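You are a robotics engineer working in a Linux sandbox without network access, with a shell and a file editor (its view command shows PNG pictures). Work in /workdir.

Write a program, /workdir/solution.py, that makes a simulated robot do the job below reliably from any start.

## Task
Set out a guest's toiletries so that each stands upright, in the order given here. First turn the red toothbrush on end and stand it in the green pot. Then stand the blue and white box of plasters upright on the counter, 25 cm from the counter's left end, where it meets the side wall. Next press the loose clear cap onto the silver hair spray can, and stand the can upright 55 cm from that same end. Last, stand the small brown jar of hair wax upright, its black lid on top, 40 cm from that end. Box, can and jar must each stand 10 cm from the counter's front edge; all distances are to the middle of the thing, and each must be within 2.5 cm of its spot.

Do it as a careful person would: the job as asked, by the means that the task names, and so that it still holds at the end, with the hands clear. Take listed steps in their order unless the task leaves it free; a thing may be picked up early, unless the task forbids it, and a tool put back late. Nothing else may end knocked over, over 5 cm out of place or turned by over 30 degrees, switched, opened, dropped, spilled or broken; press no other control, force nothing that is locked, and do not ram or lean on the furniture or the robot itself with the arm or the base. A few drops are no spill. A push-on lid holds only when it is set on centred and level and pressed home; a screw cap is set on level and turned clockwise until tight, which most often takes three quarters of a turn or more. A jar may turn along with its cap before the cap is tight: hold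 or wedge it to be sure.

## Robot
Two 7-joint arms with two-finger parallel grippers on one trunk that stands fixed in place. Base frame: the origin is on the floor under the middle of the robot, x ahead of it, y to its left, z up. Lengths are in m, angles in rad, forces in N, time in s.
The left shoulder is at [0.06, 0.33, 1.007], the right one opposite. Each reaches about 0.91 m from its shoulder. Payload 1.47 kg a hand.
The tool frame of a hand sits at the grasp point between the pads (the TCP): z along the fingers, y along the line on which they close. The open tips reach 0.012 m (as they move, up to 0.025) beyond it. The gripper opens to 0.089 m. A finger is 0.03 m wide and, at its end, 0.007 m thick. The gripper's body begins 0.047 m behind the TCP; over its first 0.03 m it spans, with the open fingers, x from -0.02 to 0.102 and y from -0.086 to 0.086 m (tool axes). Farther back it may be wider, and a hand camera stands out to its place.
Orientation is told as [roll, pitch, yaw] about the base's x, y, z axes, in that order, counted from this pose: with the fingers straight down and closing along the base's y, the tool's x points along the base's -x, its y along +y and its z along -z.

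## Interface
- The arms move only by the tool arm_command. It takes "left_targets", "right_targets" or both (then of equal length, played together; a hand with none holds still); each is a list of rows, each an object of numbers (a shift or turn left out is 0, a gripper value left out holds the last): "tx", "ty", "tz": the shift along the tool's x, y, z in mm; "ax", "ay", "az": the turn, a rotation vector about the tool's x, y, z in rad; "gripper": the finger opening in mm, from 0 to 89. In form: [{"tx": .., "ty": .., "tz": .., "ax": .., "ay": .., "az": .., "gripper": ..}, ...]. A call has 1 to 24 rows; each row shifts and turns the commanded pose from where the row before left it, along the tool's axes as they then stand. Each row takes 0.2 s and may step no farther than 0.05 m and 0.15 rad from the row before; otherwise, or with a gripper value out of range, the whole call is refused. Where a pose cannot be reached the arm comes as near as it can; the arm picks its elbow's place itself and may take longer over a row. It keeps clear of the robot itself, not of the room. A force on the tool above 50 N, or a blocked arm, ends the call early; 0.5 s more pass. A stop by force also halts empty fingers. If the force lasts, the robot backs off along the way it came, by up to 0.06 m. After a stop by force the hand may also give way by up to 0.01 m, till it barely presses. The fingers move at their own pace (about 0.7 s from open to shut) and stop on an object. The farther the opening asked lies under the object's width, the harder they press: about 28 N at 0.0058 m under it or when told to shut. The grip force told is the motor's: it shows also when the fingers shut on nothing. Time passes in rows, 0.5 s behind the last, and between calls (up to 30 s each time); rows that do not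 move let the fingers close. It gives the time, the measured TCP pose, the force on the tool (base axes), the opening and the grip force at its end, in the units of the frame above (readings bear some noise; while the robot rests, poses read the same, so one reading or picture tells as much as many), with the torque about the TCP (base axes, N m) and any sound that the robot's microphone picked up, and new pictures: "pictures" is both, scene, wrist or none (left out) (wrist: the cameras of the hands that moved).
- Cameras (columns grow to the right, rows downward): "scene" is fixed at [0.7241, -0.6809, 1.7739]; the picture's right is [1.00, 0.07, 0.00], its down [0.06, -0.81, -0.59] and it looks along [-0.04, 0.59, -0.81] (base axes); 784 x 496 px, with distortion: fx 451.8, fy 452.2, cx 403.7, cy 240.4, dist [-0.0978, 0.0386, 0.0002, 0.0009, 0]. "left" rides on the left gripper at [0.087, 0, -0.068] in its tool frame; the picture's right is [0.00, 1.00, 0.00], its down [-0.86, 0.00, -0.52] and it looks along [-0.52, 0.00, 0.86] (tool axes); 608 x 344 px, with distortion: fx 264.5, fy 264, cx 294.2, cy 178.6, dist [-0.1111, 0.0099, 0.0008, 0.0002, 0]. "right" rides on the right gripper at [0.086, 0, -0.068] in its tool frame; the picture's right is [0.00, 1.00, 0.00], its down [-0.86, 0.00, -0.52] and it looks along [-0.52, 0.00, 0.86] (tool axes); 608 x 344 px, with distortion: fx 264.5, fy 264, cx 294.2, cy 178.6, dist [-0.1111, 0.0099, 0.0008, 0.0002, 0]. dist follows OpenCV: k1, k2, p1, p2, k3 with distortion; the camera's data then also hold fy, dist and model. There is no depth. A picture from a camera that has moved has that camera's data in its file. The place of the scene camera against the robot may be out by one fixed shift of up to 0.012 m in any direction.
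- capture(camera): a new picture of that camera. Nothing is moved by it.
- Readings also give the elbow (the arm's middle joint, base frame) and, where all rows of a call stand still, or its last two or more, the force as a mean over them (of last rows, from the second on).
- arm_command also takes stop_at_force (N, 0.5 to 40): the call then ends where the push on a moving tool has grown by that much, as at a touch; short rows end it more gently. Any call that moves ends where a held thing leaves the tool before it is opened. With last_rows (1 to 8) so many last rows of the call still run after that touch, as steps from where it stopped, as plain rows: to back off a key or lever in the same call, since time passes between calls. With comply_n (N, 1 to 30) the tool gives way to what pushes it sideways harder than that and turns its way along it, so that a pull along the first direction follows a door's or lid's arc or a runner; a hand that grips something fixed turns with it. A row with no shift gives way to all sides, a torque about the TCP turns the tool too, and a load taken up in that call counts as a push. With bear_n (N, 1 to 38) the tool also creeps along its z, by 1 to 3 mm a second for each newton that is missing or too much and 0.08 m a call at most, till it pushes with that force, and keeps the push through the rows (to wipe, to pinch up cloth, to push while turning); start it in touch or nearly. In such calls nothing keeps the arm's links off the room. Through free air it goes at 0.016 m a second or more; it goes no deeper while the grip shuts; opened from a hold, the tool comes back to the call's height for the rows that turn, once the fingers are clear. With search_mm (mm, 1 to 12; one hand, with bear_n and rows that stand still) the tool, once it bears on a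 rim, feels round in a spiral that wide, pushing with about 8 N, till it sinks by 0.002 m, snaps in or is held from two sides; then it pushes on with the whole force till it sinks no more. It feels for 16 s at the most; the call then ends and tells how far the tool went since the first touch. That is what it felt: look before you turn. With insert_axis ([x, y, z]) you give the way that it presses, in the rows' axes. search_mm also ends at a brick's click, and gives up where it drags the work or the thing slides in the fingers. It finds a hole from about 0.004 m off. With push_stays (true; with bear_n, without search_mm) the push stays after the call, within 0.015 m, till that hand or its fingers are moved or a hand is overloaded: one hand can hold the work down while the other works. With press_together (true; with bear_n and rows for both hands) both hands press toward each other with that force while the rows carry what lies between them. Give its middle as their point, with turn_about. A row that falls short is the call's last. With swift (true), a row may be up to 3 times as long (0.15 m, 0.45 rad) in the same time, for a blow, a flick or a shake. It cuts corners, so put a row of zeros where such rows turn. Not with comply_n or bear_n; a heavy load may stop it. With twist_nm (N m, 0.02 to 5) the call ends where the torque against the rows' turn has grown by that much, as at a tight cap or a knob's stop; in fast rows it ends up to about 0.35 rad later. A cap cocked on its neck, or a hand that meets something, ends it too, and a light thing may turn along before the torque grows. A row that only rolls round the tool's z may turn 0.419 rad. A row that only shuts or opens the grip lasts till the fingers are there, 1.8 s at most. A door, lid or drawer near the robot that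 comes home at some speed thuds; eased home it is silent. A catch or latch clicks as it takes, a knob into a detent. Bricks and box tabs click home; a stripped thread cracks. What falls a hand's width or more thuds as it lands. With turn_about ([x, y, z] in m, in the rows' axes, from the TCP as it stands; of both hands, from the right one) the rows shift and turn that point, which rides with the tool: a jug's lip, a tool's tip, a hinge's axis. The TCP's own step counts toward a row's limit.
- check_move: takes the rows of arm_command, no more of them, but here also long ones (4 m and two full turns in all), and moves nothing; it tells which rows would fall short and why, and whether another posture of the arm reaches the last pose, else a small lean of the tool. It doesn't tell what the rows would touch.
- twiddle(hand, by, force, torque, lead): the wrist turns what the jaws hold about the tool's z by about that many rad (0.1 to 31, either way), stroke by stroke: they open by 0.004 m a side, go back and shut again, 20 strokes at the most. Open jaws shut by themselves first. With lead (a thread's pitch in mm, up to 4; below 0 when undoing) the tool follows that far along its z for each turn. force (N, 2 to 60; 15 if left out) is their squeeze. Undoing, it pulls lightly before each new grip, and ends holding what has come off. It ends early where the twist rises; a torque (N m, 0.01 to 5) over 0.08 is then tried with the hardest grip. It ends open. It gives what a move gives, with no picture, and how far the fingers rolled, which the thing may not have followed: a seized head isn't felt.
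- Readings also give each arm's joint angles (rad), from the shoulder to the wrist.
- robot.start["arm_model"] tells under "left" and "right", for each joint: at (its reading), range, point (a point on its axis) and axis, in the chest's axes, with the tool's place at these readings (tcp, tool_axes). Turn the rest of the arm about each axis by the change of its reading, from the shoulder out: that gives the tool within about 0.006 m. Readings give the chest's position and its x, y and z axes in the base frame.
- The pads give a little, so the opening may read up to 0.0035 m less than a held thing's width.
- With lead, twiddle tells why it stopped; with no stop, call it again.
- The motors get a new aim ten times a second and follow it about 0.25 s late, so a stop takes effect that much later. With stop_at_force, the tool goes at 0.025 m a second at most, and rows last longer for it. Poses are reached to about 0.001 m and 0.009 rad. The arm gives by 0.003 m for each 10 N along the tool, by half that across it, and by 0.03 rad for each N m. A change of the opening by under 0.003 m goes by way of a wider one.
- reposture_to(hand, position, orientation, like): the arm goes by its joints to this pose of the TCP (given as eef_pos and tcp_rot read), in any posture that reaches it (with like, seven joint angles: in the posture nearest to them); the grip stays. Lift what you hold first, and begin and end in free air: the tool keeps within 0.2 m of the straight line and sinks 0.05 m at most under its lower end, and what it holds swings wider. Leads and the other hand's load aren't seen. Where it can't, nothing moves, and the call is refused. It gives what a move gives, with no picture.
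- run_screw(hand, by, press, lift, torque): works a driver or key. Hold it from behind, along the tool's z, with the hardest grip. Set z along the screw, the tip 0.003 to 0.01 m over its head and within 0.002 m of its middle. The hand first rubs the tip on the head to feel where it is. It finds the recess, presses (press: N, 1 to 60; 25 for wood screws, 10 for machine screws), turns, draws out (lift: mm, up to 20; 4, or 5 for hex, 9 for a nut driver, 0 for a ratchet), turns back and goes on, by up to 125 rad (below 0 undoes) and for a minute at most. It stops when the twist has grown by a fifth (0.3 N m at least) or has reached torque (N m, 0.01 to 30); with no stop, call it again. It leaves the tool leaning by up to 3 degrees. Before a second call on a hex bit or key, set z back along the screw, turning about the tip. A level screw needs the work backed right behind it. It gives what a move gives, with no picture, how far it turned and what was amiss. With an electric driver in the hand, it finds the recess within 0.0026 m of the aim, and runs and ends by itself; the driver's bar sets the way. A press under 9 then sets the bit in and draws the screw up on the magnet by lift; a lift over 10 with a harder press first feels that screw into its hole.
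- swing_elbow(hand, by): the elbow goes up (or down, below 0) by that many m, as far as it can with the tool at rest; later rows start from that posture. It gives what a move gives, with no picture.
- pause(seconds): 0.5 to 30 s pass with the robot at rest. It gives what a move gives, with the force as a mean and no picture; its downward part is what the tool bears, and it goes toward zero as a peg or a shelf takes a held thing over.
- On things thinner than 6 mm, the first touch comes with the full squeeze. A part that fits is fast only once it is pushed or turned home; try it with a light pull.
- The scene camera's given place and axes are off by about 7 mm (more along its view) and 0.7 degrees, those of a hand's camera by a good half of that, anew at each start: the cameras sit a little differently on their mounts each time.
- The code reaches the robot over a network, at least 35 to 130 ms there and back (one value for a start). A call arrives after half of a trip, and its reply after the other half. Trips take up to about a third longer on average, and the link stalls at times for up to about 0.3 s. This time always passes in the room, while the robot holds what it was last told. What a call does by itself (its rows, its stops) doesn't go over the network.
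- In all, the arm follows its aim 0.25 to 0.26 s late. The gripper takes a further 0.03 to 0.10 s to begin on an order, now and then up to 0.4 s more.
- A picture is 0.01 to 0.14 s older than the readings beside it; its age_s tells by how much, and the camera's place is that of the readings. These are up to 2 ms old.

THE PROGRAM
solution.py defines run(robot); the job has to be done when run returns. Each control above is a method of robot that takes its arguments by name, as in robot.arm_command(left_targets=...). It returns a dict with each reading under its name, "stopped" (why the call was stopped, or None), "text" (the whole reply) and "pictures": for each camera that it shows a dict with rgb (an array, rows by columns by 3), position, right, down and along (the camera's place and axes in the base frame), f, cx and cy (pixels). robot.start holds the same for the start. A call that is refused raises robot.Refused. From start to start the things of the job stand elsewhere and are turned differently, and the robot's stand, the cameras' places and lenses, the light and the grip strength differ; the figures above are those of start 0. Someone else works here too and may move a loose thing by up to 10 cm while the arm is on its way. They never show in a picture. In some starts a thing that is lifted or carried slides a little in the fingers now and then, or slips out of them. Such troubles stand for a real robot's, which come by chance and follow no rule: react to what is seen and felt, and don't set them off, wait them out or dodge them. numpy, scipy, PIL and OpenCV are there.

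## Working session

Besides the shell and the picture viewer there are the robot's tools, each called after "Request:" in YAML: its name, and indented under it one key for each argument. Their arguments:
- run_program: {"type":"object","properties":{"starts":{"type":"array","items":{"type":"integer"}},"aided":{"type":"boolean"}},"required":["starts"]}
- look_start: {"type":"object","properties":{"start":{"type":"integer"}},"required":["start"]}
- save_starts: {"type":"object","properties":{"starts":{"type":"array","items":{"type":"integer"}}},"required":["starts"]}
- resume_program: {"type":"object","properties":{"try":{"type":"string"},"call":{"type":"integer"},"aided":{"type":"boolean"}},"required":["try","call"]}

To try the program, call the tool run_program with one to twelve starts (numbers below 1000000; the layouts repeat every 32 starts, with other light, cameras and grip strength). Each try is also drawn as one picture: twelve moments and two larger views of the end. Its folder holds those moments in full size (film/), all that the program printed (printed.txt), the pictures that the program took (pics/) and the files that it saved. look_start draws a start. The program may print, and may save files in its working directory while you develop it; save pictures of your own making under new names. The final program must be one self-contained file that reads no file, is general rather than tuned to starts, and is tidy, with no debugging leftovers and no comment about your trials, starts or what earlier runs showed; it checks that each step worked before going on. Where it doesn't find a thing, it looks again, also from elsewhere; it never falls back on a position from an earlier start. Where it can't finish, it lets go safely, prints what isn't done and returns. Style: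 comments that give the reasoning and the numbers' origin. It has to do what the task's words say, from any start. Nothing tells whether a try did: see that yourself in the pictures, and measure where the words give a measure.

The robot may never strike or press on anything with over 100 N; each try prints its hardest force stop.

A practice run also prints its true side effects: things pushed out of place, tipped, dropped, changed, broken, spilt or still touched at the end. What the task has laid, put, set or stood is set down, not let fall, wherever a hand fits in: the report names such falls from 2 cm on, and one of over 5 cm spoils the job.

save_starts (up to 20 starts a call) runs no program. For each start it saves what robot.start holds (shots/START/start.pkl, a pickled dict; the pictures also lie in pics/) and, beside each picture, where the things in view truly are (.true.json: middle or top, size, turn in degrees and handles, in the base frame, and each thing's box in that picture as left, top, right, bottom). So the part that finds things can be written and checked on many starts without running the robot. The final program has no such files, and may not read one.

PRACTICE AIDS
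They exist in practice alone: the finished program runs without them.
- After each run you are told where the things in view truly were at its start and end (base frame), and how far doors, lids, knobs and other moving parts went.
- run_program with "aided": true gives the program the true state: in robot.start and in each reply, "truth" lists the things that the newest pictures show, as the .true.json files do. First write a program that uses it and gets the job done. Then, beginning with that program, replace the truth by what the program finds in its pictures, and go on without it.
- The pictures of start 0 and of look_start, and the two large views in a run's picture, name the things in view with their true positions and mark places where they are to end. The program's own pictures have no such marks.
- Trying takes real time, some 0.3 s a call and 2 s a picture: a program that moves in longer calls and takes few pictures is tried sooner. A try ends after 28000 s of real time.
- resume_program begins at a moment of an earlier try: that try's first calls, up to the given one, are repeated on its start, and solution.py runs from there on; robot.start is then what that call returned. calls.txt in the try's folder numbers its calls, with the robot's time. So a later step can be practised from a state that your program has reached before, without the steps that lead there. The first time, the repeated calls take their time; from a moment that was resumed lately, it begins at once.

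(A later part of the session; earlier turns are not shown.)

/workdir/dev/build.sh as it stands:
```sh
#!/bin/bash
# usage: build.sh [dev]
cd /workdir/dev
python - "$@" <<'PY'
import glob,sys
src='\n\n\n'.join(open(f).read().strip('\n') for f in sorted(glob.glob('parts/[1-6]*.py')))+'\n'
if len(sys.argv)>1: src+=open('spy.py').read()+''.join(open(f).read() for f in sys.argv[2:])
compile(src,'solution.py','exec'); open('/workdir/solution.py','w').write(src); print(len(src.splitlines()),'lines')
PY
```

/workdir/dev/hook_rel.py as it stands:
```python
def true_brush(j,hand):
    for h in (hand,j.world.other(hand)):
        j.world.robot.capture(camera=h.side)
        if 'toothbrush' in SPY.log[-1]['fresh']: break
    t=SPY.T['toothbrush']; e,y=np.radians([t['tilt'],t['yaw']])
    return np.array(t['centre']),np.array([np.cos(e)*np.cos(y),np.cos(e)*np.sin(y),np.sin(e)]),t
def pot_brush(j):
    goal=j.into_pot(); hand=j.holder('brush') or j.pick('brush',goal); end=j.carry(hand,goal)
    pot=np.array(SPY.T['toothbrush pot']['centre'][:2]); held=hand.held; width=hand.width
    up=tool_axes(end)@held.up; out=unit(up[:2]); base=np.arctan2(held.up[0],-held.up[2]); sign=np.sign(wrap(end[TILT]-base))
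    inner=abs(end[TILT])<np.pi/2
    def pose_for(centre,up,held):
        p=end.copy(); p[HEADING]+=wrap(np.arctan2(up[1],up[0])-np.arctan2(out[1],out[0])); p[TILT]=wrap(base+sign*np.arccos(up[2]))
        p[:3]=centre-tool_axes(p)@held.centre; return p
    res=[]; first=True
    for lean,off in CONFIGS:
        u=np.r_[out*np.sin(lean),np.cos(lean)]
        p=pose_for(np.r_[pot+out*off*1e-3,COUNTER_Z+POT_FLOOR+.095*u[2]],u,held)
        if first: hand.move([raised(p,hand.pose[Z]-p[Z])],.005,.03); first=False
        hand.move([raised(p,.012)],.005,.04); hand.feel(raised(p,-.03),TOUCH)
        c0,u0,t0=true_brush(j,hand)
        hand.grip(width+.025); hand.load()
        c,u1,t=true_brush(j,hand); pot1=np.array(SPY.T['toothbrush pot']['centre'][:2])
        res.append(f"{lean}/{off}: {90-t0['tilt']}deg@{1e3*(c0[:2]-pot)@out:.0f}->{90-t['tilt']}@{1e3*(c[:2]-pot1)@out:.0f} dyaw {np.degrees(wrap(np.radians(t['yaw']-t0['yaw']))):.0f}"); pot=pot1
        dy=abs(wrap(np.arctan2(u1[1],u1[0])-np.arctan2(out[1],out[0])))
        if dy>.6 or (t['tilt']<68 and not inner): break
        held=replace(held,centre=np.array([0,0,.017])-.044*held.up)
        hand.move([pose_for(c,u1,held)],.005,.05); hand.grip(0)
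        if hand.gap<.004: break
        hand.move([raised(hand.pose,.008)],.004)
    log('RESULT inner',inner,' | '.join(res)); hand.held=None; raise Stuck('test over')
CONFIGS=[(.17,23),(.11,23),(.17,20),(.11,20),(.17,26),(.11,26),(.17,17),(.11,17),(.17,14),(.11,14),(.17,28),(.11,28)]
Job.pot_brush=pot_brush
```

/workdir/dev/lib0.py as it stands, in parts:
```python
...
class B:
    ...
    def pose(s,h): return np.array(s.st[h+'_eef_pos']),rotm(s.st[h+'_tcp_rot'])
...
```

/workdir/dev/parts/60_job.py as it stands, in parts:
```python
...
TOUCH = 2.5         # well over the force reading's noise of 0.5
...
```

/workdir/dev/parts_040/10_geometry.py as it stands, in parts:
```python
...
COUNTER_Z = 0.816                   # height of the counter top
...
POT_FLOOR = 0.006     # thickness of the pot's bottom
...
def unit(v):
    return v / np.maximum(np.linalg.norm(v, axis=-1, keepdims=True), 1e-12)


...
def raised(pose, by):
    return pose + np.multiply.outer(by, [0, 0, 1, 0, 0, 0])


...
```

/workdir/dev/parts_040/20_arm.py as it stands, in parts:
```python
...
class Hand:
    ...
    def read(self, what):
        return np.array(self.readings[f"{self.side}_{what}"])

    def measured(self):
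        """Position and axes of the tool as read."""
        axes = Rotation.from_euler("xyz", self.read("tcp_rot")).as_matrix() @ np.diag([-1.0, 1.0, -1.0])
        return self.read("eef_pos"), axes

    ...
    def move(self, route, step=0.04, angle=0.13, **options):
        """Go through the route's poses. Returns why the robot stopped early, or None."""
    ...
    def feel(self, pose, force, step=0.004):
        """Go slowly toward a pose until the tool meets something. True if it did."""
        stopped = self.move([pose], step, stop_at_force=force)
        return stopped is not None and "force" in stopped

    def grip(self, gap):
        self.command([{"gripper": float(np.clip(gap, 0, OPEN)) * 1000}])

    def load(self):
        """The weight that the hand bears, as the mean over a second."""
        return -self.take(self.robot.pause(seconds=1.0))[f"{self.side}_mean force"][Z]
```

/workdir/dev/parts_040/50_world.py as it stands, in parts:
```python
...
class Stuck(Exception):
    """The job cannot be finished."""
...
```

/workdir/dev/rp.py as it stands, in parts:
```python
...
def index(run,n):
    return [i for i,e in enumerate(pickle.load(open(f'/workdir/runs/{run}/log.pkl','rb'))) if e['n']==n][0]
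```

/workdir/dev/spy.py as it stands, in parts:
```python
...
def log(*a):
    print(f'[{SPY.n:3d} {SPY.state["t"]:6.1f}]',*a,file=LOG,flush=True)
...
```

Request:
run_program:
  starts: [5,2049,4]
  aided: true

```text
start 5: the program ran to its end; ended at 125 s after 77 calls; force stops 0; side effects: none; picture: runs/044_start5/film.png
truly, at the start (base frame, m): toothbrush middle [0.473, -0.275, 0.824], turned 163.0 degrees; box of plasters middle [0.528, 0.422, 0.868], turned -40.0 degrees; short counter top [0.765, 0.27, 0.816], turned -90.0 degrees; hair spray can middle [0.426, 0.073, 0.91], turned -43.0 degrees; hair wax tin middle [0.58, 0.18, 0.85], turned -90.0 degrees; spray button middle [0.426, 0.073, 1.013], slid to -0.0 (shut 0.0, open 0.003); toothbrush pot middle [0.44, -0.084, 0.866], turned -156.0 degrees; wax tin lid middle [0.58, 0.18, 0.88], turned -90.0 degrees
truly, at the end (base frame, m): toothbrush middle [0.44, -0.061, 0.903], turned 108.0 degrees; box of plasters middle [0.528, 0.422, 0.868], turned -40.0 degrees; short counter top [0.765, 0.27, 0.816], turned -90.0 degrees; hair spray can middle [0.426, 0.073, 0.91], turned -43.0 degrees; hair wax tin middle [0.58, 0.18, 0.85], turned -90.0 degrees; toothbrush pot middle [0.44, -0.084, 0.866], turned -156.0 degrees; spray button middle [0.426, 0.073, 1.013], slid to -0.0 (shut 0.0, open 0.003); wax tin lid middle [0.58, 0.18, 0.88], turned -90.0 degrees; sponge middle [0.73, 0.07, 0.832]; hair spray cap middle [0.58, 0.28, 0.846], turned -90.0 degrees; nail brush middle [0.73, 0.18, 0.833], turned -5.0 degrees
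truly, parts that move: spray button slides from 0 (shut) to 3 (open) mm: -0 at the start, -0 to -0 on the way, -0 at the end; left cupboard door turns from 0 (shut) to 95 (open) degrees: 0 at the start, 0 to 0 on the way, 0 at the end
Stopped: test over. Not done: stand the toothbrush in the pot; stand the box on its spot; press the cap onto the can; stand the can on its spot; stand the jar on its spot.

start 2049: the program ran to its end; ended at 194 s after 142 calls; force stops 0; side effects: toothbrush is still touched; picture: runs/044_start2049/film.png
truly, at the start (base frame, m): toothbrush middle [0.47, -0.477, 0.824], turned 96.0 degrees; toothbrush pot top [0.525, -0.303, 0.822], turned 18.0 degrees; box of plasters middle [0.409, 0.427, 0.868], turned -40.0 degrees; short counter top [0.765, 0.17, 0.816], turned -90.0 degrees; hair spray can middle [0.552, -0.012, 0.91], turned -64.0 degrees; hair wax tin middle [0.58, 0.08, 0.85], turned -90.0 degrees; spray button middle [0.552, -0.012, 1.013], slid to -0.0 (shut 0.0, open 0.003); toothbrush pot middle [0.525, -0.303, 0.866], turned 18.0 degrees; wax tin lid middle [0.58, 0.08, 0.88], turned -90.0 degrees; hair spray cap middle [0.58, 0.18, 0.846], turned -90.0 degrees
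truly, at the end (base frame, m): toothbrush middle [0.513, -0.279, 0.925], turned 113.0 degrees; box of plasters middle [0.409, 0.427, 0.868], turned -40.0 degrees; short counter top [0.765, 0.17, 0.816], turned -90.0 degrees; hair spray can middle [0.552, -0.012, 0.91], turned -64.0 degrees; hair wax tin middle [0.58, 0.08, 0.85], turned -90.0 degrees; toothbrush pot middle [0.525, -0.303, 0.866], turned 18.0 degrees; spray button middle [0.552, -0.012, 1.013], slid to -0.0 (shut 0.0, open 0.003); wax tin lid middle [0.58, 0.08, 0.88], turned -90.0 degrees; sponge middle [0.73, -0.03, 0.832]; hair spray cap middle [0.58, 0.18, 0.846], turned -90.0 degrees; nail brush middle [0.73, 0.08, 0.833], turned -5.0 degrees
truly, parts that move: spray button slides from 0 (shut) to 3 (open) mm: -0 at the start, -0 to -0 on the way, -0 at the end; left cupboard door turns from 0 (shut) to 95 (open) degrees: 0 at the start, 0 to 0 on the way, 0 at the end
Stopped: test over. Not done: stand the toothbrush in the pot; stand the box on its spot; press the cap onto the can; stand the can on its spot; stand the jar on its spot.

start 4: the program ran to its end; ended at 127 s after 79 calls; force stops 0; side effects: none; picture: runs/044_start4/film.png
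truly, at the start (base frame, m): toothbrush middle [0.574, -0.319, 0.824], turned 39.0 degrees; toothbrush pot top [0.535, -0.159, 0.822], turned 32.0 degrees; box of plasters middle [0.411, 0.365, 0.868], turned -40.0 degrees; short counter top [0.765, 0.27, 0.816], turned -90.0 degrees; hair spray can middle [0.493, 0.071, 0.91], turned -133.0 degrees; hair wax tin middle [0.58, 0.18, 0.85], turned -90.0 degrees; spray button middle [0.493, 0.071, 1.013], slid to -0.0 (shut 0.0, open 0.003); toothbrush pot middle [0.535, -0.159, 0.866], turned 32.0 degrees; wax tin lid middle [0.58, 0.18, 0.88], turned -90.0 degrees; hair spray cap middle [0.58, 0.28, 0.846], turned -90.0 degrees
truly, at the end (base frame, m): toothbrush middle [0.533, -0.137, 0.902], turned 85.0 degrees; toothbrush pot top [0.535, -0.159, 0.822], turned 32.0 degrees; box of plasters middle [0.411, 0.365, 0.868], turned -40.0 degrees; short counter top [0.765, 0.27, 0.816], turned -90.0 degrees; hair spray can middle [0.493, 0.071, 0.91], turned -133.0 degrees; hair wax tin middle [0.58, 0.18, 0.85], turned -90.0 degrees; toothbrush pot middle [0.535, -0.159, 0.866], turned 32.0 degrees; spray button middle [0.493, 0.071, 1.013], slid to -0.0 (shut 0.0, open 0.003); sponge middle [0.73, 0.07, 0.832]; wax tin lid middle [0.58, 0.18, 0.88], turned -90.0 degrees; nail brush middle [0.73, 0.18, 0.833], turned -5.0 degrees; hair spray cap middle [0.58, 0.28, 0.846], turned -90.0 degrees; soap pump middle [0.982, -0.126, 0.959], slid to -0.0 (shut 0.0, open 0.015)
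truly, parts that move: spray button slides from 0 (shut) to 3 (open) mm: -0 at the start, -0 to -0 on the way, -0 at the end; soap pump slides from 0 (shut) to 15 (open) mm: -0 at the start, -0 to -0 on the way, -0 at the end; drain stopper slides from 0 (shut) to 11 (open) mm: -0 at the start, -0 to -0 on the way, -0 at the end
Starting anew, as the brush slipped out of the fingers.
Stopped: test over. Not done: stand the toothbrush in the pot; stand the box on its spot; press the cap onto the can; stand the can on its spot; stand the jar on its spot.
['missing brush']
```

```bash
cd /workdir/runs; grep -h -E 'RESULT|Error|!!' 044*/log.txt | tr '|' '\n' | cut -c1-150
```

```text
[142  194.4] RESULT inner True 0.17/23: 10deg@21->14@26 dyaw 1 
 0.11/23: 6deg@21->10@26 dyaw -1 
 0.17/20: 10deg@21->13@26 dyaw 1 
 0.11/20: 7deg@21->10@26 dyaw -3 
 0.17/26: 11deg@24->12@26 dyaw 0 
 0.11/26: 7deg@26->7@26 dyaw 1 
 0.17/17: 10deg@17->17@26 dyaw 0 
 0.11/17: 6deg@17->13@26 dyaw 2 
 0.17/14: 10deg@14->33@17 dyaw 0 
 0.11/14: 7deg@13->15@26 dyaw -1 
 0.17/28: 11deg@26->11@26 dyaw 0 
 0.11/28: 7deg@27->9@26 dyaw 1
[ 25   54.0]   !! stop: stopped in row 9 (right hand): the held thing left the tool; the commanded pose is now the measured one
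[ 27   56.0] !! TROUBLE the brush slipped out of the fingers
[ 27   56.0] !! find missing {'brush'}
[ 79  126.9] RESULT inner True 0.17/23: 9deg@20->13@25 dyaw 1 
 0.11/23: 8deg@22->9@25 dyaw 9 
 0.17/20: 4deg@20->-11@21 dyaw 3
[ 77  124.4] RESULT inner True 0.17/23: 10deg@22->12@26 dyaw 1 
 0.11/23: 7deg@22->10@27 dyaw -1 
 0.17/20: 11deg@20->15@26 dyaw -2 
 0.11/20: 8deg@20->11@25 dyaw -1 
 0.17/26: -7deg@22->-7@22 dyaw 0
```

```bash
cd /workdir/dev; python - <<'E'
s=open('hook_rel.py').read()
a=s.index('    res=[]; first=True'); b=s.index('Job.pot_brush=')
s=s[:a]+'''    res=[]; first=True; side=np.array([-out[1],out[0]])
    for lean,off,lat in CONFIGS:
        u=np.r_[out*np.sin(lean),np.cos(lean)]
        p=pose_for(np.r_[pot+out*off*1e-3+side*lat*1e-3,COUNTER_Z+POT_FLOOR+.095*u[2]],u,held)
        if first: hand.move([raised(p,hand.pose[Z]-p[Z])],.005,.03); first=False
        hand.move([raised(p,.012)],.005,.04); hand.feel(raised(p,-.03),TOUCH)
        c0,u0,t0=true_brush(j,hand)
        hand.grip(width+.025); hand.load()
        c,u1,t=true_brush(j,hand); pot1=np.array(SPY.T['toothbrush pot']['centre'][:2])
        res.append(f"{off},{lat}:{1e3*(c0[:2]-pot)@out:.0f},{1e3*(c0[:2]-pot)@side:.0f}>{1e3*(c[:2]-pot1)@out:.0f},{1e3*(c[:2]-pot1)@side:.0f} z{1e3*c[2]:.0f}"); pot=pot1
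        if c[2]<.912: break
        u1=unit(c-(c0-.095*u))
        hand.move([pose_for(c,u1,held)] if 0 else [hand.pose+np.r_[(c-c0)[:2]*1.36,0,0,0,0]],.005,.05); hand.grip(0)
        if hand.gap<.004: break
        c2,_,_=true_brush(j,hand); u1=unit(c2-(c0-.095*u)); pos,ax=hand.measured()
        upt=ax.T@u1; upt[1]=0; upt=unit(upt); cc=ax.T@(c2-pos)
        held=replace(held,centre=cc,axes=np.c_[np.cross([0,1,0],upt),[0,1,0],upt]); base=np.arctan2(upt[0],-upt[2])
        hand.move([raised(hand.pose,.008)],.004)
    log('RESULT inner',inner,' | '.join(res)); hand.held=None; raise Stuck('test over')
CONFIGS=[(.12,o,l) for o,l in((24,0),(21,0),(24,4),(27,0),(24,-4),(18,0),(20,4),(27,-4),(16,0))]
'''+s[b:]
open('hook_rel.py','w').write(s)
E
./build.sh dev hook_rel.py
```

```text
2054 lines
```

Request:
run_program:
  starts: [5,2049,4,10]
  aided: true

```text
start 5: the program ran to its end; ended at 163 s after 123 calls; force stops 0; side effects: brush pot is still touched; picture: runs/045_start5/film.png
truly, at the start (base frame, m): toothbrush middle [0.473, -0.275, 0.824], turned 163.0 degrees; box of plasters middle [0.528, 0.422, 0.868], turned -40.0 degrees; short counter top [0.765, 0.27, 0.816], turned -90.0 degrees; hair spray can middle [0.426, 0.073, 0.91], turned -43.0 degrees; hair wax tin middle [0.58, 0.18, 0.85], turned -90.0 degrees; spray button middle [0.426, 0.073, 1.013], slid to -0.0 (shut 0.0, open 0.003); toothbrush pot middle [0.44, -0.084, 0.866], turned -156.0 degrees; wax tin lid middle [0.58, 0.18, 0.88], turned -90.0 degrees
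truly, at the end (base frame, m): toothbrush middle [0.436, -0.06, 0.905], turned 101.0 degrees; box of plasters middle [0.528, 0.422, 0.868], turned -40.0 degrees; short counter top [0.765, 0.27, 0.816], turned -90.0 degrees; hair spray can middle [0.426, 0.073, 0.91], turned -43.0 degrees; hair wax tin middle [0.58, 0.18, 0.85], turned -90.0 degrees; toothbrush pot middle [0.439, -0.077, 0.866], turned -156.0 degrees; spray button middle [0.426, 0.073, 1.013], slid to -0.0 (shut 0.0, open 0.003); wax tin lid middle [0.58, 0.18, 0.88], turned -90.0 degrees; sponge middle [0.73, 0.07, 0.832]; hair spray cap middle [0.58, 0.28, 0.846], turned -90.0 degrees; nail brush middle [0.73, 0.18, 0.833], turned -5.0 degrees
truly, parts that move: spray button slides from 0 (shut) to 3 (open) mm: -0 at the start, -0 to -0 on the way, -0 at the end; left cupboard door turns from 0 (shut) to 95 (open) degrees: 0 at the start, 0 to 0 on the way, 0 at the end
Stopped: test over. Not done: stand the toothbrush in the pot; stand the box on its spot; press the cap onto the can; stand the can on its spot; stand the jar on its spot.

start 2049: the program ran to its end; ended at 134 s after 100 calls; force stops 0; side effects: none; picture: runs/045_start2049/film.png
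truly, at the start (base frame, m): toothbrush middle [0.47, -0.477, 0.824], turned 96.0 degrees; toothbrush pot top [0.525, -0.303, 0.822], turned 18.0 degrees; box of plasters middle [0.409, 0.427, 0.868], turned -40.0 degrees; short counter top [0.765, 0.17, 0.816], turned -90.0 degrees; hair spray can middle [0.552, -0.012, 0.91], turned -64.0 degrees; hair wax tin middle [0.58, 0.08, 0.85], turned -90.0 degrees; spray button middle [0.552, -0.012, 1.013], slid to -0.0 (shut 0.0, open 0.003); toothbrush pot middle [0.525, -0.303, 0.866], turned 18.0 degrees; wax tin lid middle [0.58, 0.08, 0.88], turned -90.0 degrees; hair spray cap middle [0.58, 0.18, 0.846], turned -90.0 degrees
truly, at the end (base frame, m): toothbrush middle [0.531, -0.286, 0.905], turned 64.0 degrees; toothbrush pot top [0.525, -0.303, 0.822], turned 18.0 degrees; box of plasters middle [0.409, 0.427, 0.868], turned -40.0 degrees; short counter top [0.765, 0.17, 0.816], turned -90.0 degrees; hair spray can middle [0.552, -0.012, 0.91], turned -64.0 degrees; hair wax tin middle [0.58, 0.08, 0.85], turned -90.0 degrees; toothbrush pot middle [0.525, -0.303, 0.866], turned 18.0 degrees; spray button middle [0.552, -0.012, 1.013], slid to -0.0 (shut 0.0, open 0.003); wax tin lid middle [0.58, 0.08, 0.88], turned -90.0 degrees; sponge middle [0.73, -0.03, 0.832]; hair spray cap middle [0.58, 0.18, 0.846], turned -90.0 degrees; nail brush middle [0.73, 0.08, 0.833], turned -5.0 degrees
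truly, parts that move: spray button slides from 0 (shut) to 3 (open) mm: -0 at the start, -0 to -0 on the way, -0 at the end; left cupboard door turns from 0 (shut) to 95 (open) degrees: 0 at the start, 0 to 0 on the way, 0 at the end; soap pump slides from 0 (shut) to 15 (open) mm: -0 at the start, -0 to -0 on the way, -0 at the end
Stopped: test over. Not done: stand the toothbrush in the pot; stand the box on its spot; press the cap onto the can; stand the can on its spot; stand the jar on its spot.

start 4: the program ran to its end; ended at 177 s after 138 calls; force stops 0; side effects: none; picture: runs/045_start4/film.png
truly, at the start (base frame, m): toothbrush middle [0.574, -0.319, 0.824], turned 39.0 degrees; toothbrush pot top [0.535, -0.159, 0.822], turned 32.0 degrees; box of plasters middle [0.411, 0.365, 0.868], turned -40.0 degrees; short counter top [0.765, 0.27, 0.816], turned -90.0 degrees; hair spray can middle [0.493, 0.071, 0.91], turned -133.0 degrees; hair wax tin middle [0.58, 0.18, 0.85], turned -90.0 degrees; spray button middle [0.493, 0.071, 1.013], slid to -0.0 (shut 0.0, open 0.003); toothbrush pot middle [0.535, -0.159, 0.866], turned 32.0 degrees; wax tin lid middle [0.58, 0.18, 0.88], turned -90.0 degrees; hair spray cap middle [0.58, 0.28, 0.846], turned -90.0 degrees
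truly, at the end (base frame, m): toothbrush middle [0.54, -0.142, 0.905], turned 66.0 degrees; toothbrush pot top [0.535, -0.159, 0.822], turned 32.0 degrees; box of plasters middle [0.411, 0.365, 0.868], turned -40.0 degrees; short counter top [0.765, 0.27, 0.816], turned -90.0 degrees; hair spray can middle [0.493, 0.071, 0.91], turned -133.0 degrees; hair wax tin middle [0.58, 0.18, 0.85], turned -90.0 degrees; toothbrush pot middle [0.535, -0.159, 0.866], turned 32.0 degrees; spray button middle [0.493, 0.071, 1.013], slid to -0.0 (shut 0.0, open 0.003); sponge middle [0.73, 0.07, 0.832]; wax tin lid middle [0.58, 0.18, 0.88], turned -90.0 degrees; nail brush middle [0.73, 0.18, 0.833], turned -5.0 degrees; hair spray cap middle [0.58, 0.28, 0.846], turned -90.0 degrees; soap pump middle [0.982, -0.126, 0.959], slid to -0.0 (shut 0.0, open 0.015)
truly, parts that move: spray button slides from 0 (shut) to 3 (open) mm: -0 at the start, -0 to -0 on the way, -0 at the end; soap pump slides from 0 (shut) to 15 (open) mm: -0 at the start, -0 to -0 on the way, -0 at the end; drain stopper slides from 0 (shut) to 11 (open) mm: -0 at the start, -0 to -0 on the way, -0 at the end
Starting anew, as the fingers missed the brush.
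Stopped: test over. Not done: stand the toothbrush in the pot; stand the box on its spot; press the cap onto the can; stand the can on its spot; stand the jar on its spot.
['missing brush']

start 10: the program ran to its end; ended at 132 s after 91 calls; force stops 0; side effects: none; picture: runs/045_start10/film.png
truly, at the start (base frame, m): toothbrush middle [0.421, -0.072, 0.824], turned 91.0 degrees; toothbrush pot top [0.556, -0.305, 0.822], turned -171.0 degrees; box of plasters middle [0.454, 0.41, 0.868], turned -40.0 degrees; short counter top [0.765, 0.27, 0.816], turned -90.0 degrees; hair spray can middle [0.621, -0.022, 0.91], turned 98.0 degrees; hair wax tin middle [0.58, 0.18, 0.85], turned -90.0 degrees; wax tin lid middle [0.58, 0.18, 0.88], turned -90.0 degrees; spray button middle [0.621, -0.022, 1.013], slid to -0.0 (shut 0.0, open 0.003); hair spray cap middle [0.58, 0.28, 0.846], turned -90.0 degrees
truly, at the end (base frame, m): toothbrush middle [0.558, -0.287, 0.905], turned 91.0 degrees; toothbrush pot top [0.556, -0.305, 0.822], turned -171.0 degrees; box of plasters middle [0.454, 0.41, 0.868], turned -40.0 degrees; short counter top [0.765, 0.27, 0.816], turned -90.0 degrees; hair spray can middle [0.621, -0.022, 0.91], turned 98.0 degrees; hair wax tin middle [0.58, 0.18, 0.85], turned -90.0 degrees; toothbrush pot middle [0.556, -0.305, 0.866], turned -171.0 degrees; spray button middle [0.621, -0.022, 1.013], slid to -0.0 (shut 0.0, open 0.003); sponge middle [0.73, 0.07, 0.832]
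truly, parts that move: spray button slides from 0 (shut) to 3 (open) mm: -0 at the start, -0 to -0 on the way, -0 at the end; top towel drawer slides from 0 (shut) to 400 (open) mm: 0 at the start, 0 to 0 on the way, 0 at the end; left cupboard door turns from 0 (shut) to 95 (open) degrees: 0 at the start, 0 to 0 on the way, 0 at the end
Stopped: test over. Not done: stand the toothbrush in the pot; stand the box on its spot; press the cap onto the can; stand the can on its spot; stand the jar on its spot.
```

```bash
cd /workdir/runs; grep -h -E 'RESULT|Error' 045*/log.txt | cut -c1-330
```

```text
[ 91  132.2] RESULT inner True 24,0:22,-0>26,-0 z917 | 21,0:20,-1>26,1 z916 | 24,4:24,4>25,4 z917 | 27,0:26,-0>26,-0 z917 | 24,-4:23,-4>26,-2 z916 | 18,0:18,-1>18,-2 z905
[100  134.1] RESULT inner True 24,0:22,-0>26,0 z916 | 21,0:22,-1>26,0 z916 | 24,4:24,4>26,4 z916 | 27,0:26,0>26,0 z916 | 24,-4:24,-4>25,-5 z915 | 18,0:18,1>25,2 z913 | 20,4:19,3>18,4 z905
[138  176.7] RESULT inner True 24,0:24,-0>26,-0 z917 | 21,0:21,-0>26,-1 z916 | 24,4:25,4>26,2 z917 | 27,0:27,0>26,-0 z917 | 24,-4:24,-5>26,-4 z916 | 18,0:19,-1>25,-2 z915 | 20,4:18,4>25,2 z915 | 27,-4:26,-4>24,-3 z914 | 16,0:16,-0>18,-1 z905
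[123  162.8] RESULT inner True 24,0:23,-1>26,0 z917 | 21,0:21,1>26,1 z916 | 24,4:24,5>25,5 z917 | 27,0:26,1>26,0 z917 | 24,-4:25,-4>26,-5 z916 | 18,0:17,-0>25,-2 z915 | 20,4:20,3>25,-2 z915 | 27,-4:27,-5>26,-4 z916 | 16,0:15,-2>25,-2 z913
```

```bash
cd /workdir/dev; ls; ls parts; cat build.sh; cat ed.py; grep -n "0.17\|0.023" parts/*.py
```

```text
build.sh
chan.py
data.py
dry.py
dry_move.py
ed.py
final_v1.py
final_v2.py
geo.py
hook_arm.py
hook_cap.py
hook_drop.py
hook_rel.py
kin_test.py
lg.sh
lib0.py
lib1.py
lib2.py
lv.py
m1.png
m2.png
m3.png
mkset.py
mont.py
mounts.npy
old_job_aided.py
ovl.py
ovl2.py
ovl3.py
ovl4.py
parts
parts_014
parts_016
parts_019
parts_021
parts_033
parts_036
parts_040
rp.py
set.pkl
spy.py
summ.py
surveys.pkl
sv.py
t1.py
t123.py
t123b.py
t16.py
t8.py
t8b.py
t_arm.py
t_askew.py
t_b.py
t_bias.py
t_c2.py
t_cal.py
t_capfit.py
t_capfit2.py
t_col.py
t_counter.py
t_counter0.py
t_find.py
t_hand.py
t_joint.py
t_lie.py
t_lie2.py
t_lie3.py
t_prof.py
t_rival.py
t_show.py
t_way.py
tc.py
tc2.py
tc3.py
vis.py
10_geometry.py
20_arm.py
30_plan.py
40_view.py
41_shapes.py
50_world.py
60_job.py
#!/bin/bash
# usage: build.sh [dev]
cd /workdir/dev
python - "$@" <<'PY'
import glob,sys
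src='\n\n\n'.join(open(f).read().strip('\n') for f in sorted(glob.glob('parts/[1-6]*.py')))+'\n'
if len(sys.argv)>1: src+=open('spy.py').read()+''.join(open(f).read() for f in sys.argv[2:])
compile(src,'solution.py','exec'); open('/workdir/solution.py','w').write(src); print(len(src.splitlines()),'lines')
PY
def sub(f,a,b,n=1):
    f=F(f); s=open(f).read(); assert s.count(a)>=1,(f,a); open(f,'w').write(s.replace(a,b,n))
def cut(f,a,b,new):
    f=F(f); s=open(f).read(); i=s.index(a); j=s.index(b,i) if b else len(s); open(f,'w').write(s[:i]+new+s[j:])
def F(f):
    import glob
    return glob.glob(f'/workdir/dev/parts/{f}_*.py')[0] if isinstance(f,int) else f
parts/10_geometry.py:27:    "can": (0.023, 0.023, 0.1025),      # with the spray button
parts/20_arm.py:32:    balls += [(0, 0, z, 0.044) for z in (-0.17, -0.21, -0.25)]
parts/30_plan.py:36:        self.other = (np.vstack([links, position - 0.06 * axes[:, 2], position - 0.17 * axes[:, 2]]),
parts/41_shapes.py:43:    "can": outline("can", [(0, 0), (0, 0.023), (0.165, 0.023), (0.175, 0.020), (0.184, 0.0135), (0.189, 0.0135),
parts/41_shapes.py:45:    "capped can": outline("capped can", [(0, 0), (0, 0.023), (0.151, 0.023), (0.151, 0.0256), (0.2103, 0.025),
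parts/41_shapes.py:94:                   patch("capped can", "clear", 0.25, (0.17, 0.21), 0.02)],
parts/60_job.py:76:        So it is set in leaning by 0.17 rad, which brings it within 3 mm of the rim."""
parts/60_job.py:79:            for lean in (-0.17, 0.17):
parts/60_job.py:82:                leaning[:, :2] += 0.023 * unit((tool_axes(leaning) @ held.up)[:, :2])
```

```bash
cd /workdir/dev; cat parts/60_job.py
```

```text
# ---------------------------------------------------------------------------
# The job
# ---------------------------------------------------------------------------

ATTEMPTS = 10       # for each step
ON_SPOT = 0.016     # of the task's 0.025, the rest is left for the cameras' error
TOUCH = 2.5         # well over the force reading's noise of 0.5
PRESS = 16          # the cap snaps on at 10 to 13; from about 17 on, the pads slide on it


@dataclass
class Goal:
    """Where a held thing is to go. poses(held) gives the hand's end poses and their costs."""
    place: np.ndarray
    poses: object
    rise: float = LIFT      # the way ends this far above, and the rest is felt for
    into: tuple = ()        # the thing that it goes into or onto


class NoWay(Trouble):
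    def __init__(self, name, goal):
        super().__init__(f"neither hand can bring the {name} to its place")
        self.name, self.goal = name, goal


class Job:
    def __init__(self, robot):
        self.world = World(robot)
        self.things = self.world.things
        self.cap_holds = False
        self.cap_in_doubt = False       # it has been lost from sight, and may be upside down

    # --- Goals -------------------------------------------------------------

    def spot(self, name):
        return self.world.counter.place(FROM_EDGE, FROM_WALL[name])

    def onto_spot(self, name):
        """The task's spot or, if something stands close by, a place as near to it as may be."""
        shifts = np.vstack([[0, 0], 0.012 * turn(2, np.arange(8) * np.pi / 4)[:, :2, 0]])

        def poses(held):
            ends = holding_poses(held, self.spot(name) + shifts)
            cost = np.repeat(300 * np.hypot(*shifts.T), len(HEADINGS))
            # The box looks best with its face to the front.
            return ends, cost + (name == "box") * 0.5 * np.abs(np.cos(ends[:, HEADING] - self.world.counter.yaw))
        return Goal(self.spot(name), poses)

    def aside(self, name, near=None, away=(), any_way_up=False):
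        """A place with room all round, off the task's spots and well away from some other
        places, as near as may be to where the thing is or to a given place."""
        from_edge, from_wall = lattice(np.arange(0.08, 0.27, 0.03), np.arange(0.12, 1.05, 0.03)).T
        beside_sink = (from_edge < 0.18) | (from_wall < 0.55)
        places = self.world.counter.place(from_edge[beside_sink], from_wall[beside_sink])
        taken = [thing.centre[:2] for other, thing in self.things.items() if other != name]
        taken += [self.spot(other) for other in FROM_WALL]
        wanted = [0.16 if "brush" in (name, other) else 0.11 for other in self.things if other != name]
        wanted += [0.11] * len(FROM_WALL) + [0.2] * len(away)
        lack = np.clip(wanted - np.linalg.norm(places[:, None] - [*taken, *away], axis=2), 0, None)
        if near is None:
            near = self.holder(name).pose[:2] if self.holder(name) else self.things[name].centre[:2]
        cost = 5 * np.linalg.norm(places - near, axis=1) + 60 * lack.max(1)
        best = np.argsort(cost)[:8]
        leans = (0, *LYING, np.pi) if any_way_up else (0,)
        # The brush cannot stand, and no hand turns a thing over in one go.
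        if name == "brush" or self.upside_down(name):
            leans = LYING

        def poses(held):
            ends = np.vstack([holding_poses(held, places[best], lean=lean) for lean in leans])
            return ends, np.repeat(np.add.outer(np.abs(leans), cost[best]), len(HEADINGS)) + np.abs(ends[:, TILT])
        return Goal(places[best[0]], poses)

    def into_pot(self):
        """Let go upright, the brush would fall against the rim and its foot skid across the pot.
        So it is set in leaning by 0.17 rad, which brings it within 3 mm of the rim."""
        def poses(held):
            ends = []
            for lean in (-0.17, 0.17):
                leaning = holding_poses(held, self.things["pot"].centre[:2], COUNTER_Z + POT_FLOOR, lean)
                # Its foot stands 7 mm off the pot's middle, and its own middle 16 mm farther out.
                leaning[:, :2] += 0.023 * unit((tool_axes(leaning) @ held.up)[:, :2])
                ends.append(leaning)
            ends = np.vstack(ends)
            return ends, np.abs(ends[:, TILT])
        # Its foot passes 25 mm over the rim, which allows for a slide in the fingers.
        return Goal(self.things["pot"].centre[:2], poses, 2 * HALF["pot"][2] - POT_FLOOR + 0.025, ("pot",))

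    def onto_can(self):
        def poses(held):
            ends = holding_poses(held, self.things["can"].centre[:2], COUNTER_Z + CAP_SEAT)
            return ends, np.zeros(len(ends))
        return Goal(self.things["can"].centre[:2], poses, 2 * HALF["can"][2] - CAP_SEAT + 0.025, ("can",))

    # --- Taking hold -------------------------------------------------------

    def upside_down(self, name):
        return name in self.things and self.things[name].up[2] < -0.7

    def holder(self, name):
        return next((hand for hand in self.world.hands if hand.held and hand.held.name == name), None)

    def plan_pick(self, hand, name, goal, without):
        """The best grasp from which the thing can go on to its goal, and the route to above it."""
        thing, world = self.things[name], self.world
        grasps = grasps_of(thing, goal.into)
        gap = grasps[0].opening
        poses = np.array([grasp.pose for grasp in grasps])
        top = thing.centre[2] + thing.depth()
        rise = np.maximum(0.05, top + HOVER + lowest_tip(poses[:, TILT], gap) - poses[:, Z])
        descent = subdivide(np.stack([raised(poses, rise), poses], 1), 0.02, 1)
        cost = tightness(world.scene(hand, without, near=(name,)).hand_clearance(descent, gap), begins_tight=False)
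        cost += [grasp.cost for grasp in grasps]
        ways = plan_travel(world.scene(hand, without), hand, raised(poses, rise), cost, gap, poses[:, None])
        best, tried = (np.inf, None, None), set()
        for total, i, route, joints in ways:
            kind = tuple(np.round(poses[i, HEADING:] * [1, 20, 20]))     # like grasps fare alike
            if kind in tried:
                continue
            tried.add(kind)
            grasp = replace(grasps[i], pose=raised(route[-1], -rise[i]))
            carry = plan_carry(world.scene(hand, (name, *without), reserve=True), hand, joints, grasp.pose,
                               grasp.held, grasp.width, *goal.poses(grasp.held), goal.rise, goal.into)
            if carry and total + carry[0] < best[0]:
                best = total + carry[0], grasp, route
            if len(tried) >= (4 if best[1] else 24):
                break
        return best[1:]

    def expect(self, thing, within):
        """Raise unless a thing was seen where it was, and that close."""
        if thing.name in self.world.missing:
            raise Trouble(f"the {thing.name} is not where it was")
        now = self.things[thing.name]
        if np.linalg.norm(now.centre - thing.centre) > within or np.trace(now.axes.T @ thing.axes) < 2.9:
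            raise Trouble(f"the {thing.name} has moved")
        return now

    def choose(self, name, goal, without=()):
        """Hand, grasp and route to take a thing to its goal, were some others not there; or None."""
        # The hand on whose side the thing and its goal lie gets the first try.
        for hand in self.world.hands[::1 if self.things[name].centre[Y] + goal.place[Y] > -0.1 else -1]:
            self.world.stand_by(self.world.other(hand))
            if hand.twisted:
                self.world.overhead(hand, np.clip(hand.pose[Y], -0.34, 0.2))
            grasp, route = self.plan_pick(hand, name, goal, without)
            if grasp:
                return hand, grasp, route
        return None

    def make_way(self, name, goal):
        """No hand can take a thing to its goal: move it or a neighbour aside, or bring the two closer."""
        if name == "brush":
            goal = self.aside(name)
            if self.choose(name, goal):
                return self.put(name, goal)
        ends = np.array([self.things[name].centre[:2], goal.place])
        for other in [other for other in self.things if other not in (name, "brush", "pot", *goal.into)]:
            close = np.linalg.norm(ends - self.things[other].centre[:2], axis=1).min() < 0.2
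            if close and self.choose(name, goal, without=(other,)):
                steps = len(self.steps_left())
                self.put(other, self.aside(other, away=ends))
                if len(self.steps_left()) > steps:
                    # The neighbour is to go back to its spot next, so this one has to leave first.
                    self.put(name, self.aside(name))
                return None
        if np.linalg.norm(ends[0] - ends[1]) > 0.2 or "can" not in goal.into:
            return self.put(name, self.aside(name, near=goal.place))
        return self.put("can", self.aside("can", near=self.spot("capped can"), away=ends[1:]))

    def pick(self, name, goal):
        self.empty_hands()
        world, thing = self.world, self.things[name]
        choice = self.choose(name, goal)
        if choice is None:
            raise NoWay(name, goal)
        hand, grasp, route = choice

        hand.grip(grasp.opening)
        known = dict(self.things)
        if route[-2, Z] > route[-1, Z] + 0.04:
            self.go(hand, route[1:-1])
            world.look(hand)
            for other in known.values():
                self.expect(other, 0.02)
            route = route[-2:]
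        self.go(hand, route[1:])
        world.look(hand, name)
        for other in known.values():
            self.expect(other, 0.02)

        # The grasp follows what the close look tells.
        now = self.things[name]
        swing = now.axes @ thing.axes.T
        pose = grasp.pose.copy()
        pose[:3] = now.centre + swing @ (pose[:3] - thing.centre)
        pose[HEADING] += np.arctan2(swing[1, 0], swing[0, 0])
        hover = raised(pose, hand.pose[Z] - pose[Z])
        self.go(hand, [hover])
        if name == "cap" and self.cap_in_doubt and now.upright:
            self.feel_for_top(hand, now)
            hand.grip(grasp.opening)
        try:
            self.close_on(hand, now, pose, grasp)
        except Trouble:
            hand.grip(grasp.opening)
            hand.move([hover], 0.02)
            raise
        return hand

    def feel_for_top(self, hand, cap):
        """The clear cap looks the same either way up, so the shut tips feel whether they go into it."""
        hover, inside = hand.pose, hand.pose.copy()
        inside[:3] = cap.centre - tip_reach(0) * tool_axes(hover)[:, 2]
        inside[Z] = cap.centre[Z] + cap.half[Z] + lowest_tip(hover[TILT], 0) - 0.008
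        hand.grip(0)
        self.go(hand, [raised(inside, 0.02)], 0.01)
        closed = hand.feel(inside, TOUCH)
        self.go(hand, [raised(inside, 0.02), hover], 0.01)
        if not closed:
            self.things["cap"] = replace(cap, axes=cap.axes @ turn(1, np.pi))
            raise Trouble("the cap stands upside down")
        self.cap_in_doubt = False

    def close_on(self, hand, thing, pose, grasp):
        if hand.feel(raised(pose, 0.003), 4, 0.01):
            self.world.missing.add(thing.name)
            raise Trouble(f"the hand met something on its way down to the {thing.name}")
        self.world.track(self.world.view(hand), thing.name)
        self.expect(thing, 0.008)
        if thing.name == "brush":
            # Tips that are 3 mm up ride over the thin neck, so they feel for the counter and
            # keep in light touch with it (0.5 mm makes under 2 N).
            hand.grip(grasp.width + 0.007)
            hand.feel(raised(pose, -0.008), 2, 0.002)
            hand.move([raised(hand.pose, -0.0005)])
        else:
            hand.move([pose])
        hand.grip(0)
        # The pads give by up to 3.5 mm.
        if not max(grasp.width - 0.007, 0.003) < hand.gap < grasp.width + 0.008:
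            self.world.missing.add(thing.name)
            raise Trouble(f"the fingers missed the {thing.name}")
        held = grasp.held.moved(pose[:3], tool_axes(pose)).seen_from(*hand.measured())
        held.centre[1] = grasp.held.centre[1]       # the fingers centre it
        hand.held, hand.width = held, hand.gap
        del self.things[thing.name]

    # --- Carrying and setting down -----------------------------------------

    def go(self, hand, route, *steps, **options):
        stopped = hand.move(route, *steps, **options)
        self.check_hold(hand)
        if stopped:
            raise Trouble(f"the {hand.side} arm was stopped: {stopped}")

    def check_hold(self, hand):
        """Raise if the fingers have closed up, as the held thing is gone then."""
        if hand.held and hand.gap < 0.6 * hand.width:
            name = hand.held.name
            self.let_go(hand)
            self.world.missing.add(name)
            raise Trouble(f"the {name} slipped out of the fingers")

    def carry(self, hand, goal):
        """Bring the held thing over its goal, allowing for slides in the fingers and for things
        that were moved meanwhile. Returns the end pose, which then lies straight below."""
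        world = self.world
        for _ in range(5):
            world.stand_by(world.other(hand))
            plan = plan_carry(world.scene(hand), hand, hand.joints, hand.pose, hand.held, hand.width,
                              *goal.poses(hand.held), goal.rise, goal.into)
            if plan is None:
                raise Trouble(f"no way to carry the {hand.held.name}")
            _, route, end = plan
            chosen = np.argmin(np.abs(wrap(goal.poses(hand.held)[0] - end)).sum(1))
            known = dict(self.things)
            self.go(hand, route[1:2], 0.015)
            self.go(hand, route[2:-1], 0.02, 0.1)
            # A thing that has slid down in the fingers meets what is under it early.
            if hand.feel(route[-1], 6, 0.02):
                self.go(hand, [raised(hand.pose, LIFT)], 0.015)
            self.check_hold(hand)
            views = world.look(hand, *goal.into)
            if world.missing.intersection(goal.into):
                raise Trouble(f"the {goal.into[0]} is not where it was")
            if goal.into:
                # The hand's own camera sees the cap well, but the thin brush only edge on.
                hand.held = fit_in_hand(views[:1 + (hand.held.name == "brush")], hand.held, hand.measured())
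            change = wrap(goal.poses(hand.held)[0][chosen] - end)
            shifted = max(np.linalg.norm(self.things[name].centre - known[name].centre) for name in known)
            if np.linalg.norm(change[:2]) < 0.008 and abs(change[TILT]) < 0.06 and shifted < 0.015:
                end = end + change
                self.go(hand, [raised(end, hand.pose[Z] - end[Z])], 0.003, 0.03)
                return end
        raise Trouble(f"the {hand.held.name} does not come to rest over its place")

    def let_go(self, hand):
        """Open the fingers and draw back. The thing is taken to be where it was held."""
        thing = hand.held.moved(*hand.measured())
        hand.grip(hand.width + 0.025)
        hand.held = None
        self.things[thing.name] = thing
        self.world.slant.pop(thing.name, None)
        return thing

    def set_down(self, hand, end, goal):
        """Lower the held thing until it rests, let go, and withdraw."""
        touched = hand.feel(raised(end, -0.03), TOUCH)
        self.check_hold(hand)
        for name in goal.into:
            # The last chance to see that it was moved meanwhile.
            centre = self.things[name].centre
            self.world.track(self.world.view(self.world.other(hand)), name)
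            touched &= name not in self.world.missing and np.linalg.norm(self.things[name].centre - centre) < 0.015
        if not touched or hand.pose[Z] > end[Z] + 0.03:
            hand.move([raised(end, goal.rise)], 0.015)
            raise Trouble(f"the {hand.held.name} did not come down on its place")
        away = withdrawn(hand.pose, hand.held)
        thing = self.let_go(hand)
        self.go(hand, [away], 0.02)
        return thing

    def put(self, name, goal):
        """Move a thing to a goal on the counter, and see that it rests there."""
        hand = self.holder(name) or self.pick(name, goal)
        thing = self.set_down(hand, self.carry(hand, goal), goal)
        self.things[name] = settled(thing)
        self.world.look(hand, name)

    # --- The steps ---------------------------------------------------------

    def pot_brush(self):
        goal = self.into_pot()
        hand = self.holder("brush") or self.pick("brush", goal)
        self.set_down(hand, self.carry(hand, goal), goal)
        self.see_into_pot(hand)

    def see_into_pot(self, hand):
        """The red handle in the pot shows only from above."""
        world, pot = self.world, self.things["pot"].centre
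        world.stand_by(world.other(hand))
        world.overhead(hand, pot[1], world.counter.measure(pot)[0])
        view = world.view(hand)
        world.track(view, "pot")
        world.find([view], ["brush"])

    def stand(self, name):
        for other in [other for other in ("can", "capped can", "cap", "jar", "box") if other in self.things]:
            balls = self.things[other].balls()
            room = (standing(name, self.spot(name)).distance(balls[:, :3].T) - balls[:, 3]).min()
            if other != name and not self.holder(name) and room < -0.004:
                self.put(other, self.aside(other))
        self.put(name, self.aside(name) if self.upside_down(name) else self.onto_spot(name))

    def cap_can(self):
        for name in ("can", "cap", "capped can"):
            if name in self.things and not self.things[name].upright:
                return self.put(name, self.aside(name))
        if "capped can" in self.things:
            # The cap has come down on the can, or the can has fallen, so it may be loose.
            return self.press_home(self.pick("capped can", self.onto_spot("capped can")))
        goal = self.onto_can()
        hand = self.holder("cap") or self.pick("cap", goal)
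        end = self.carry(hand, goal)
        touched = hand.feel(raised(end, -0.025), 3)
        self.check_hold(hand)
        # The cap first meets the can 2 mm above its seat, or up to 20 mm sooner if it has slid unseen
        # in the fingers. Higher up than that, it is on the can's shoulder or on the button.
        if not touched or hand.pose[Z] > end[Z] + 0.025:
            self.go(hand, [raised(end, goal.rise)], 0.01)
            raise Trouble("the cap did not go onto the can")
        tool = hand.measured()
        hand.held = standing("capped can", hand.held.moved(*tool).centre).seen_from(*tool)
        del self.things["can"]
        return self.press_home(hand)

    def press_home(self, hand):
        """Press the cap down and try it: it is home if the can's weight of 1.6 N comes up with it."""
        can = standing("can", hand.held.moved(*hand.measured()).centre)
        hand.feel(raised(hand.pose, -0.022), PRESS, 0.001)
        self.check_hold(hand)
        position, axes = hand.measured()
        hand.held = standing("capped can", can.centre).seen_from(position, axes)
        self.go(hand, [raised(hand.pose, position[Z] + LIFT - hand.pose[Z])], 0.005)
        self.cap_holds = hand.load() > 0.9
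        if not self.cap_holds:
            cap = standing("cap", can.centre).moved(CAP_SEAT * UP, np.eye(3))
            hand.held, self.things["can"] = cap.seen_from(position, axes), can
            self.go(hand, [raised(hand.pose, self.onto_can().rise - LIFT)], 0.01)
            raise Trouble("the cap does not hold on the can")

    def stands(self, name):
        thing = self.things.get(name)
        return (thing is not None and thing.upright and name not in self.world.missing
                and np.linalg.norm(thing.centre[:2] - self.spot(name)) < ON_SPOT)

    def steps_left(self):
        steps = [("stand the toothbrush in the pot", self.world.potted, self.pot_brush),
                 ("stand the box on its spot", self.stands("box"), lambda: self.stand("box")),
                 ("press the cap onto the can", self.cap_holds, self.cap_can),
                 ("stand the can on its spot", self.stands("capped can"), lambda: self.stand("capped can")),
                 ("stand the jar on its spot", self.stands("jar"), lambda: self.stand("jar"))]
        return [(what, action) for what, done, action in steps if not done]

    def empty_hands(self):
        """Put down whatever is held: close by if there is a way, else straight below."""
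        for hand in self.world.hands:
            try:
                if hand.held:
                    self.put(hand.held.name, self.aside(hand.held.name, any_way_up=True))
            except Trouble:
                if hand.held:
                    hand.feel(raised(hand.pose, COUNTER_Z - hand.pose[Z]), TOUCH)
                    self.world.missing.add(self.let_go(hand).name)
                    hand.move([raised(hand.pose, 0.06)], 0.02)

    def last_look(self):
        """With both hands clear above the counter, check everything once more."""
        world, (left, right) = self.world, self.world.hands
        self.see_into_pot(right)
        world.stand_by(right)
        world.overhead(left, self.spot("jar")[1])
        view = world.view(left)
        world.missing |= {"box", "capped can", "jar"} - world.track(view)

    def run(self):
        world, attempts = self.world, {}
        world.survey()
        checked = False
        while True:
            if world.missing:
                self.empty_hands()
                self.cap_holds &= "capped can" not in world.missing
                self.cap_in_doubt |= bool(world.missing & {"cap", "capped can"})
                world.find_missing()
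            steps = self.steps_left()
            if checked and not steps:
                return
            what, action = steps[0] if steps else ("check the result", self.last_look)
            attempts[what] = attempts.get(what, 0) + 1
            if attempts[what] > ATTEMPTS:
                raise Stuck(f"too many attempts to {what}")
            try:
                try:
                    action()
                except NoWay as blocked:
                    self.make_way(blocked.name, blocked.goal)
            except Trouble as trouble:
                print(f"Starting anew, as {trouble}.")
                # What fails twice with one grasp is tried with a fresh one.
                if attempts[what] % 2 == 0:
                    self.empty_hands()
            checked = not steps and not world.missing


def run(robot):
    job = Job(robot)
    try:
        job.run()
        print("Done: the toothbrush stands in the pot, and box, capped can and jar stand on their spots.")
    except (Stuck, robot.Refused) as reason:
        job.empty_hands()
        print(f"Stopped: {reason}. Not done: {'; '.join(what for what, _ in job.steps_left())}.")
```

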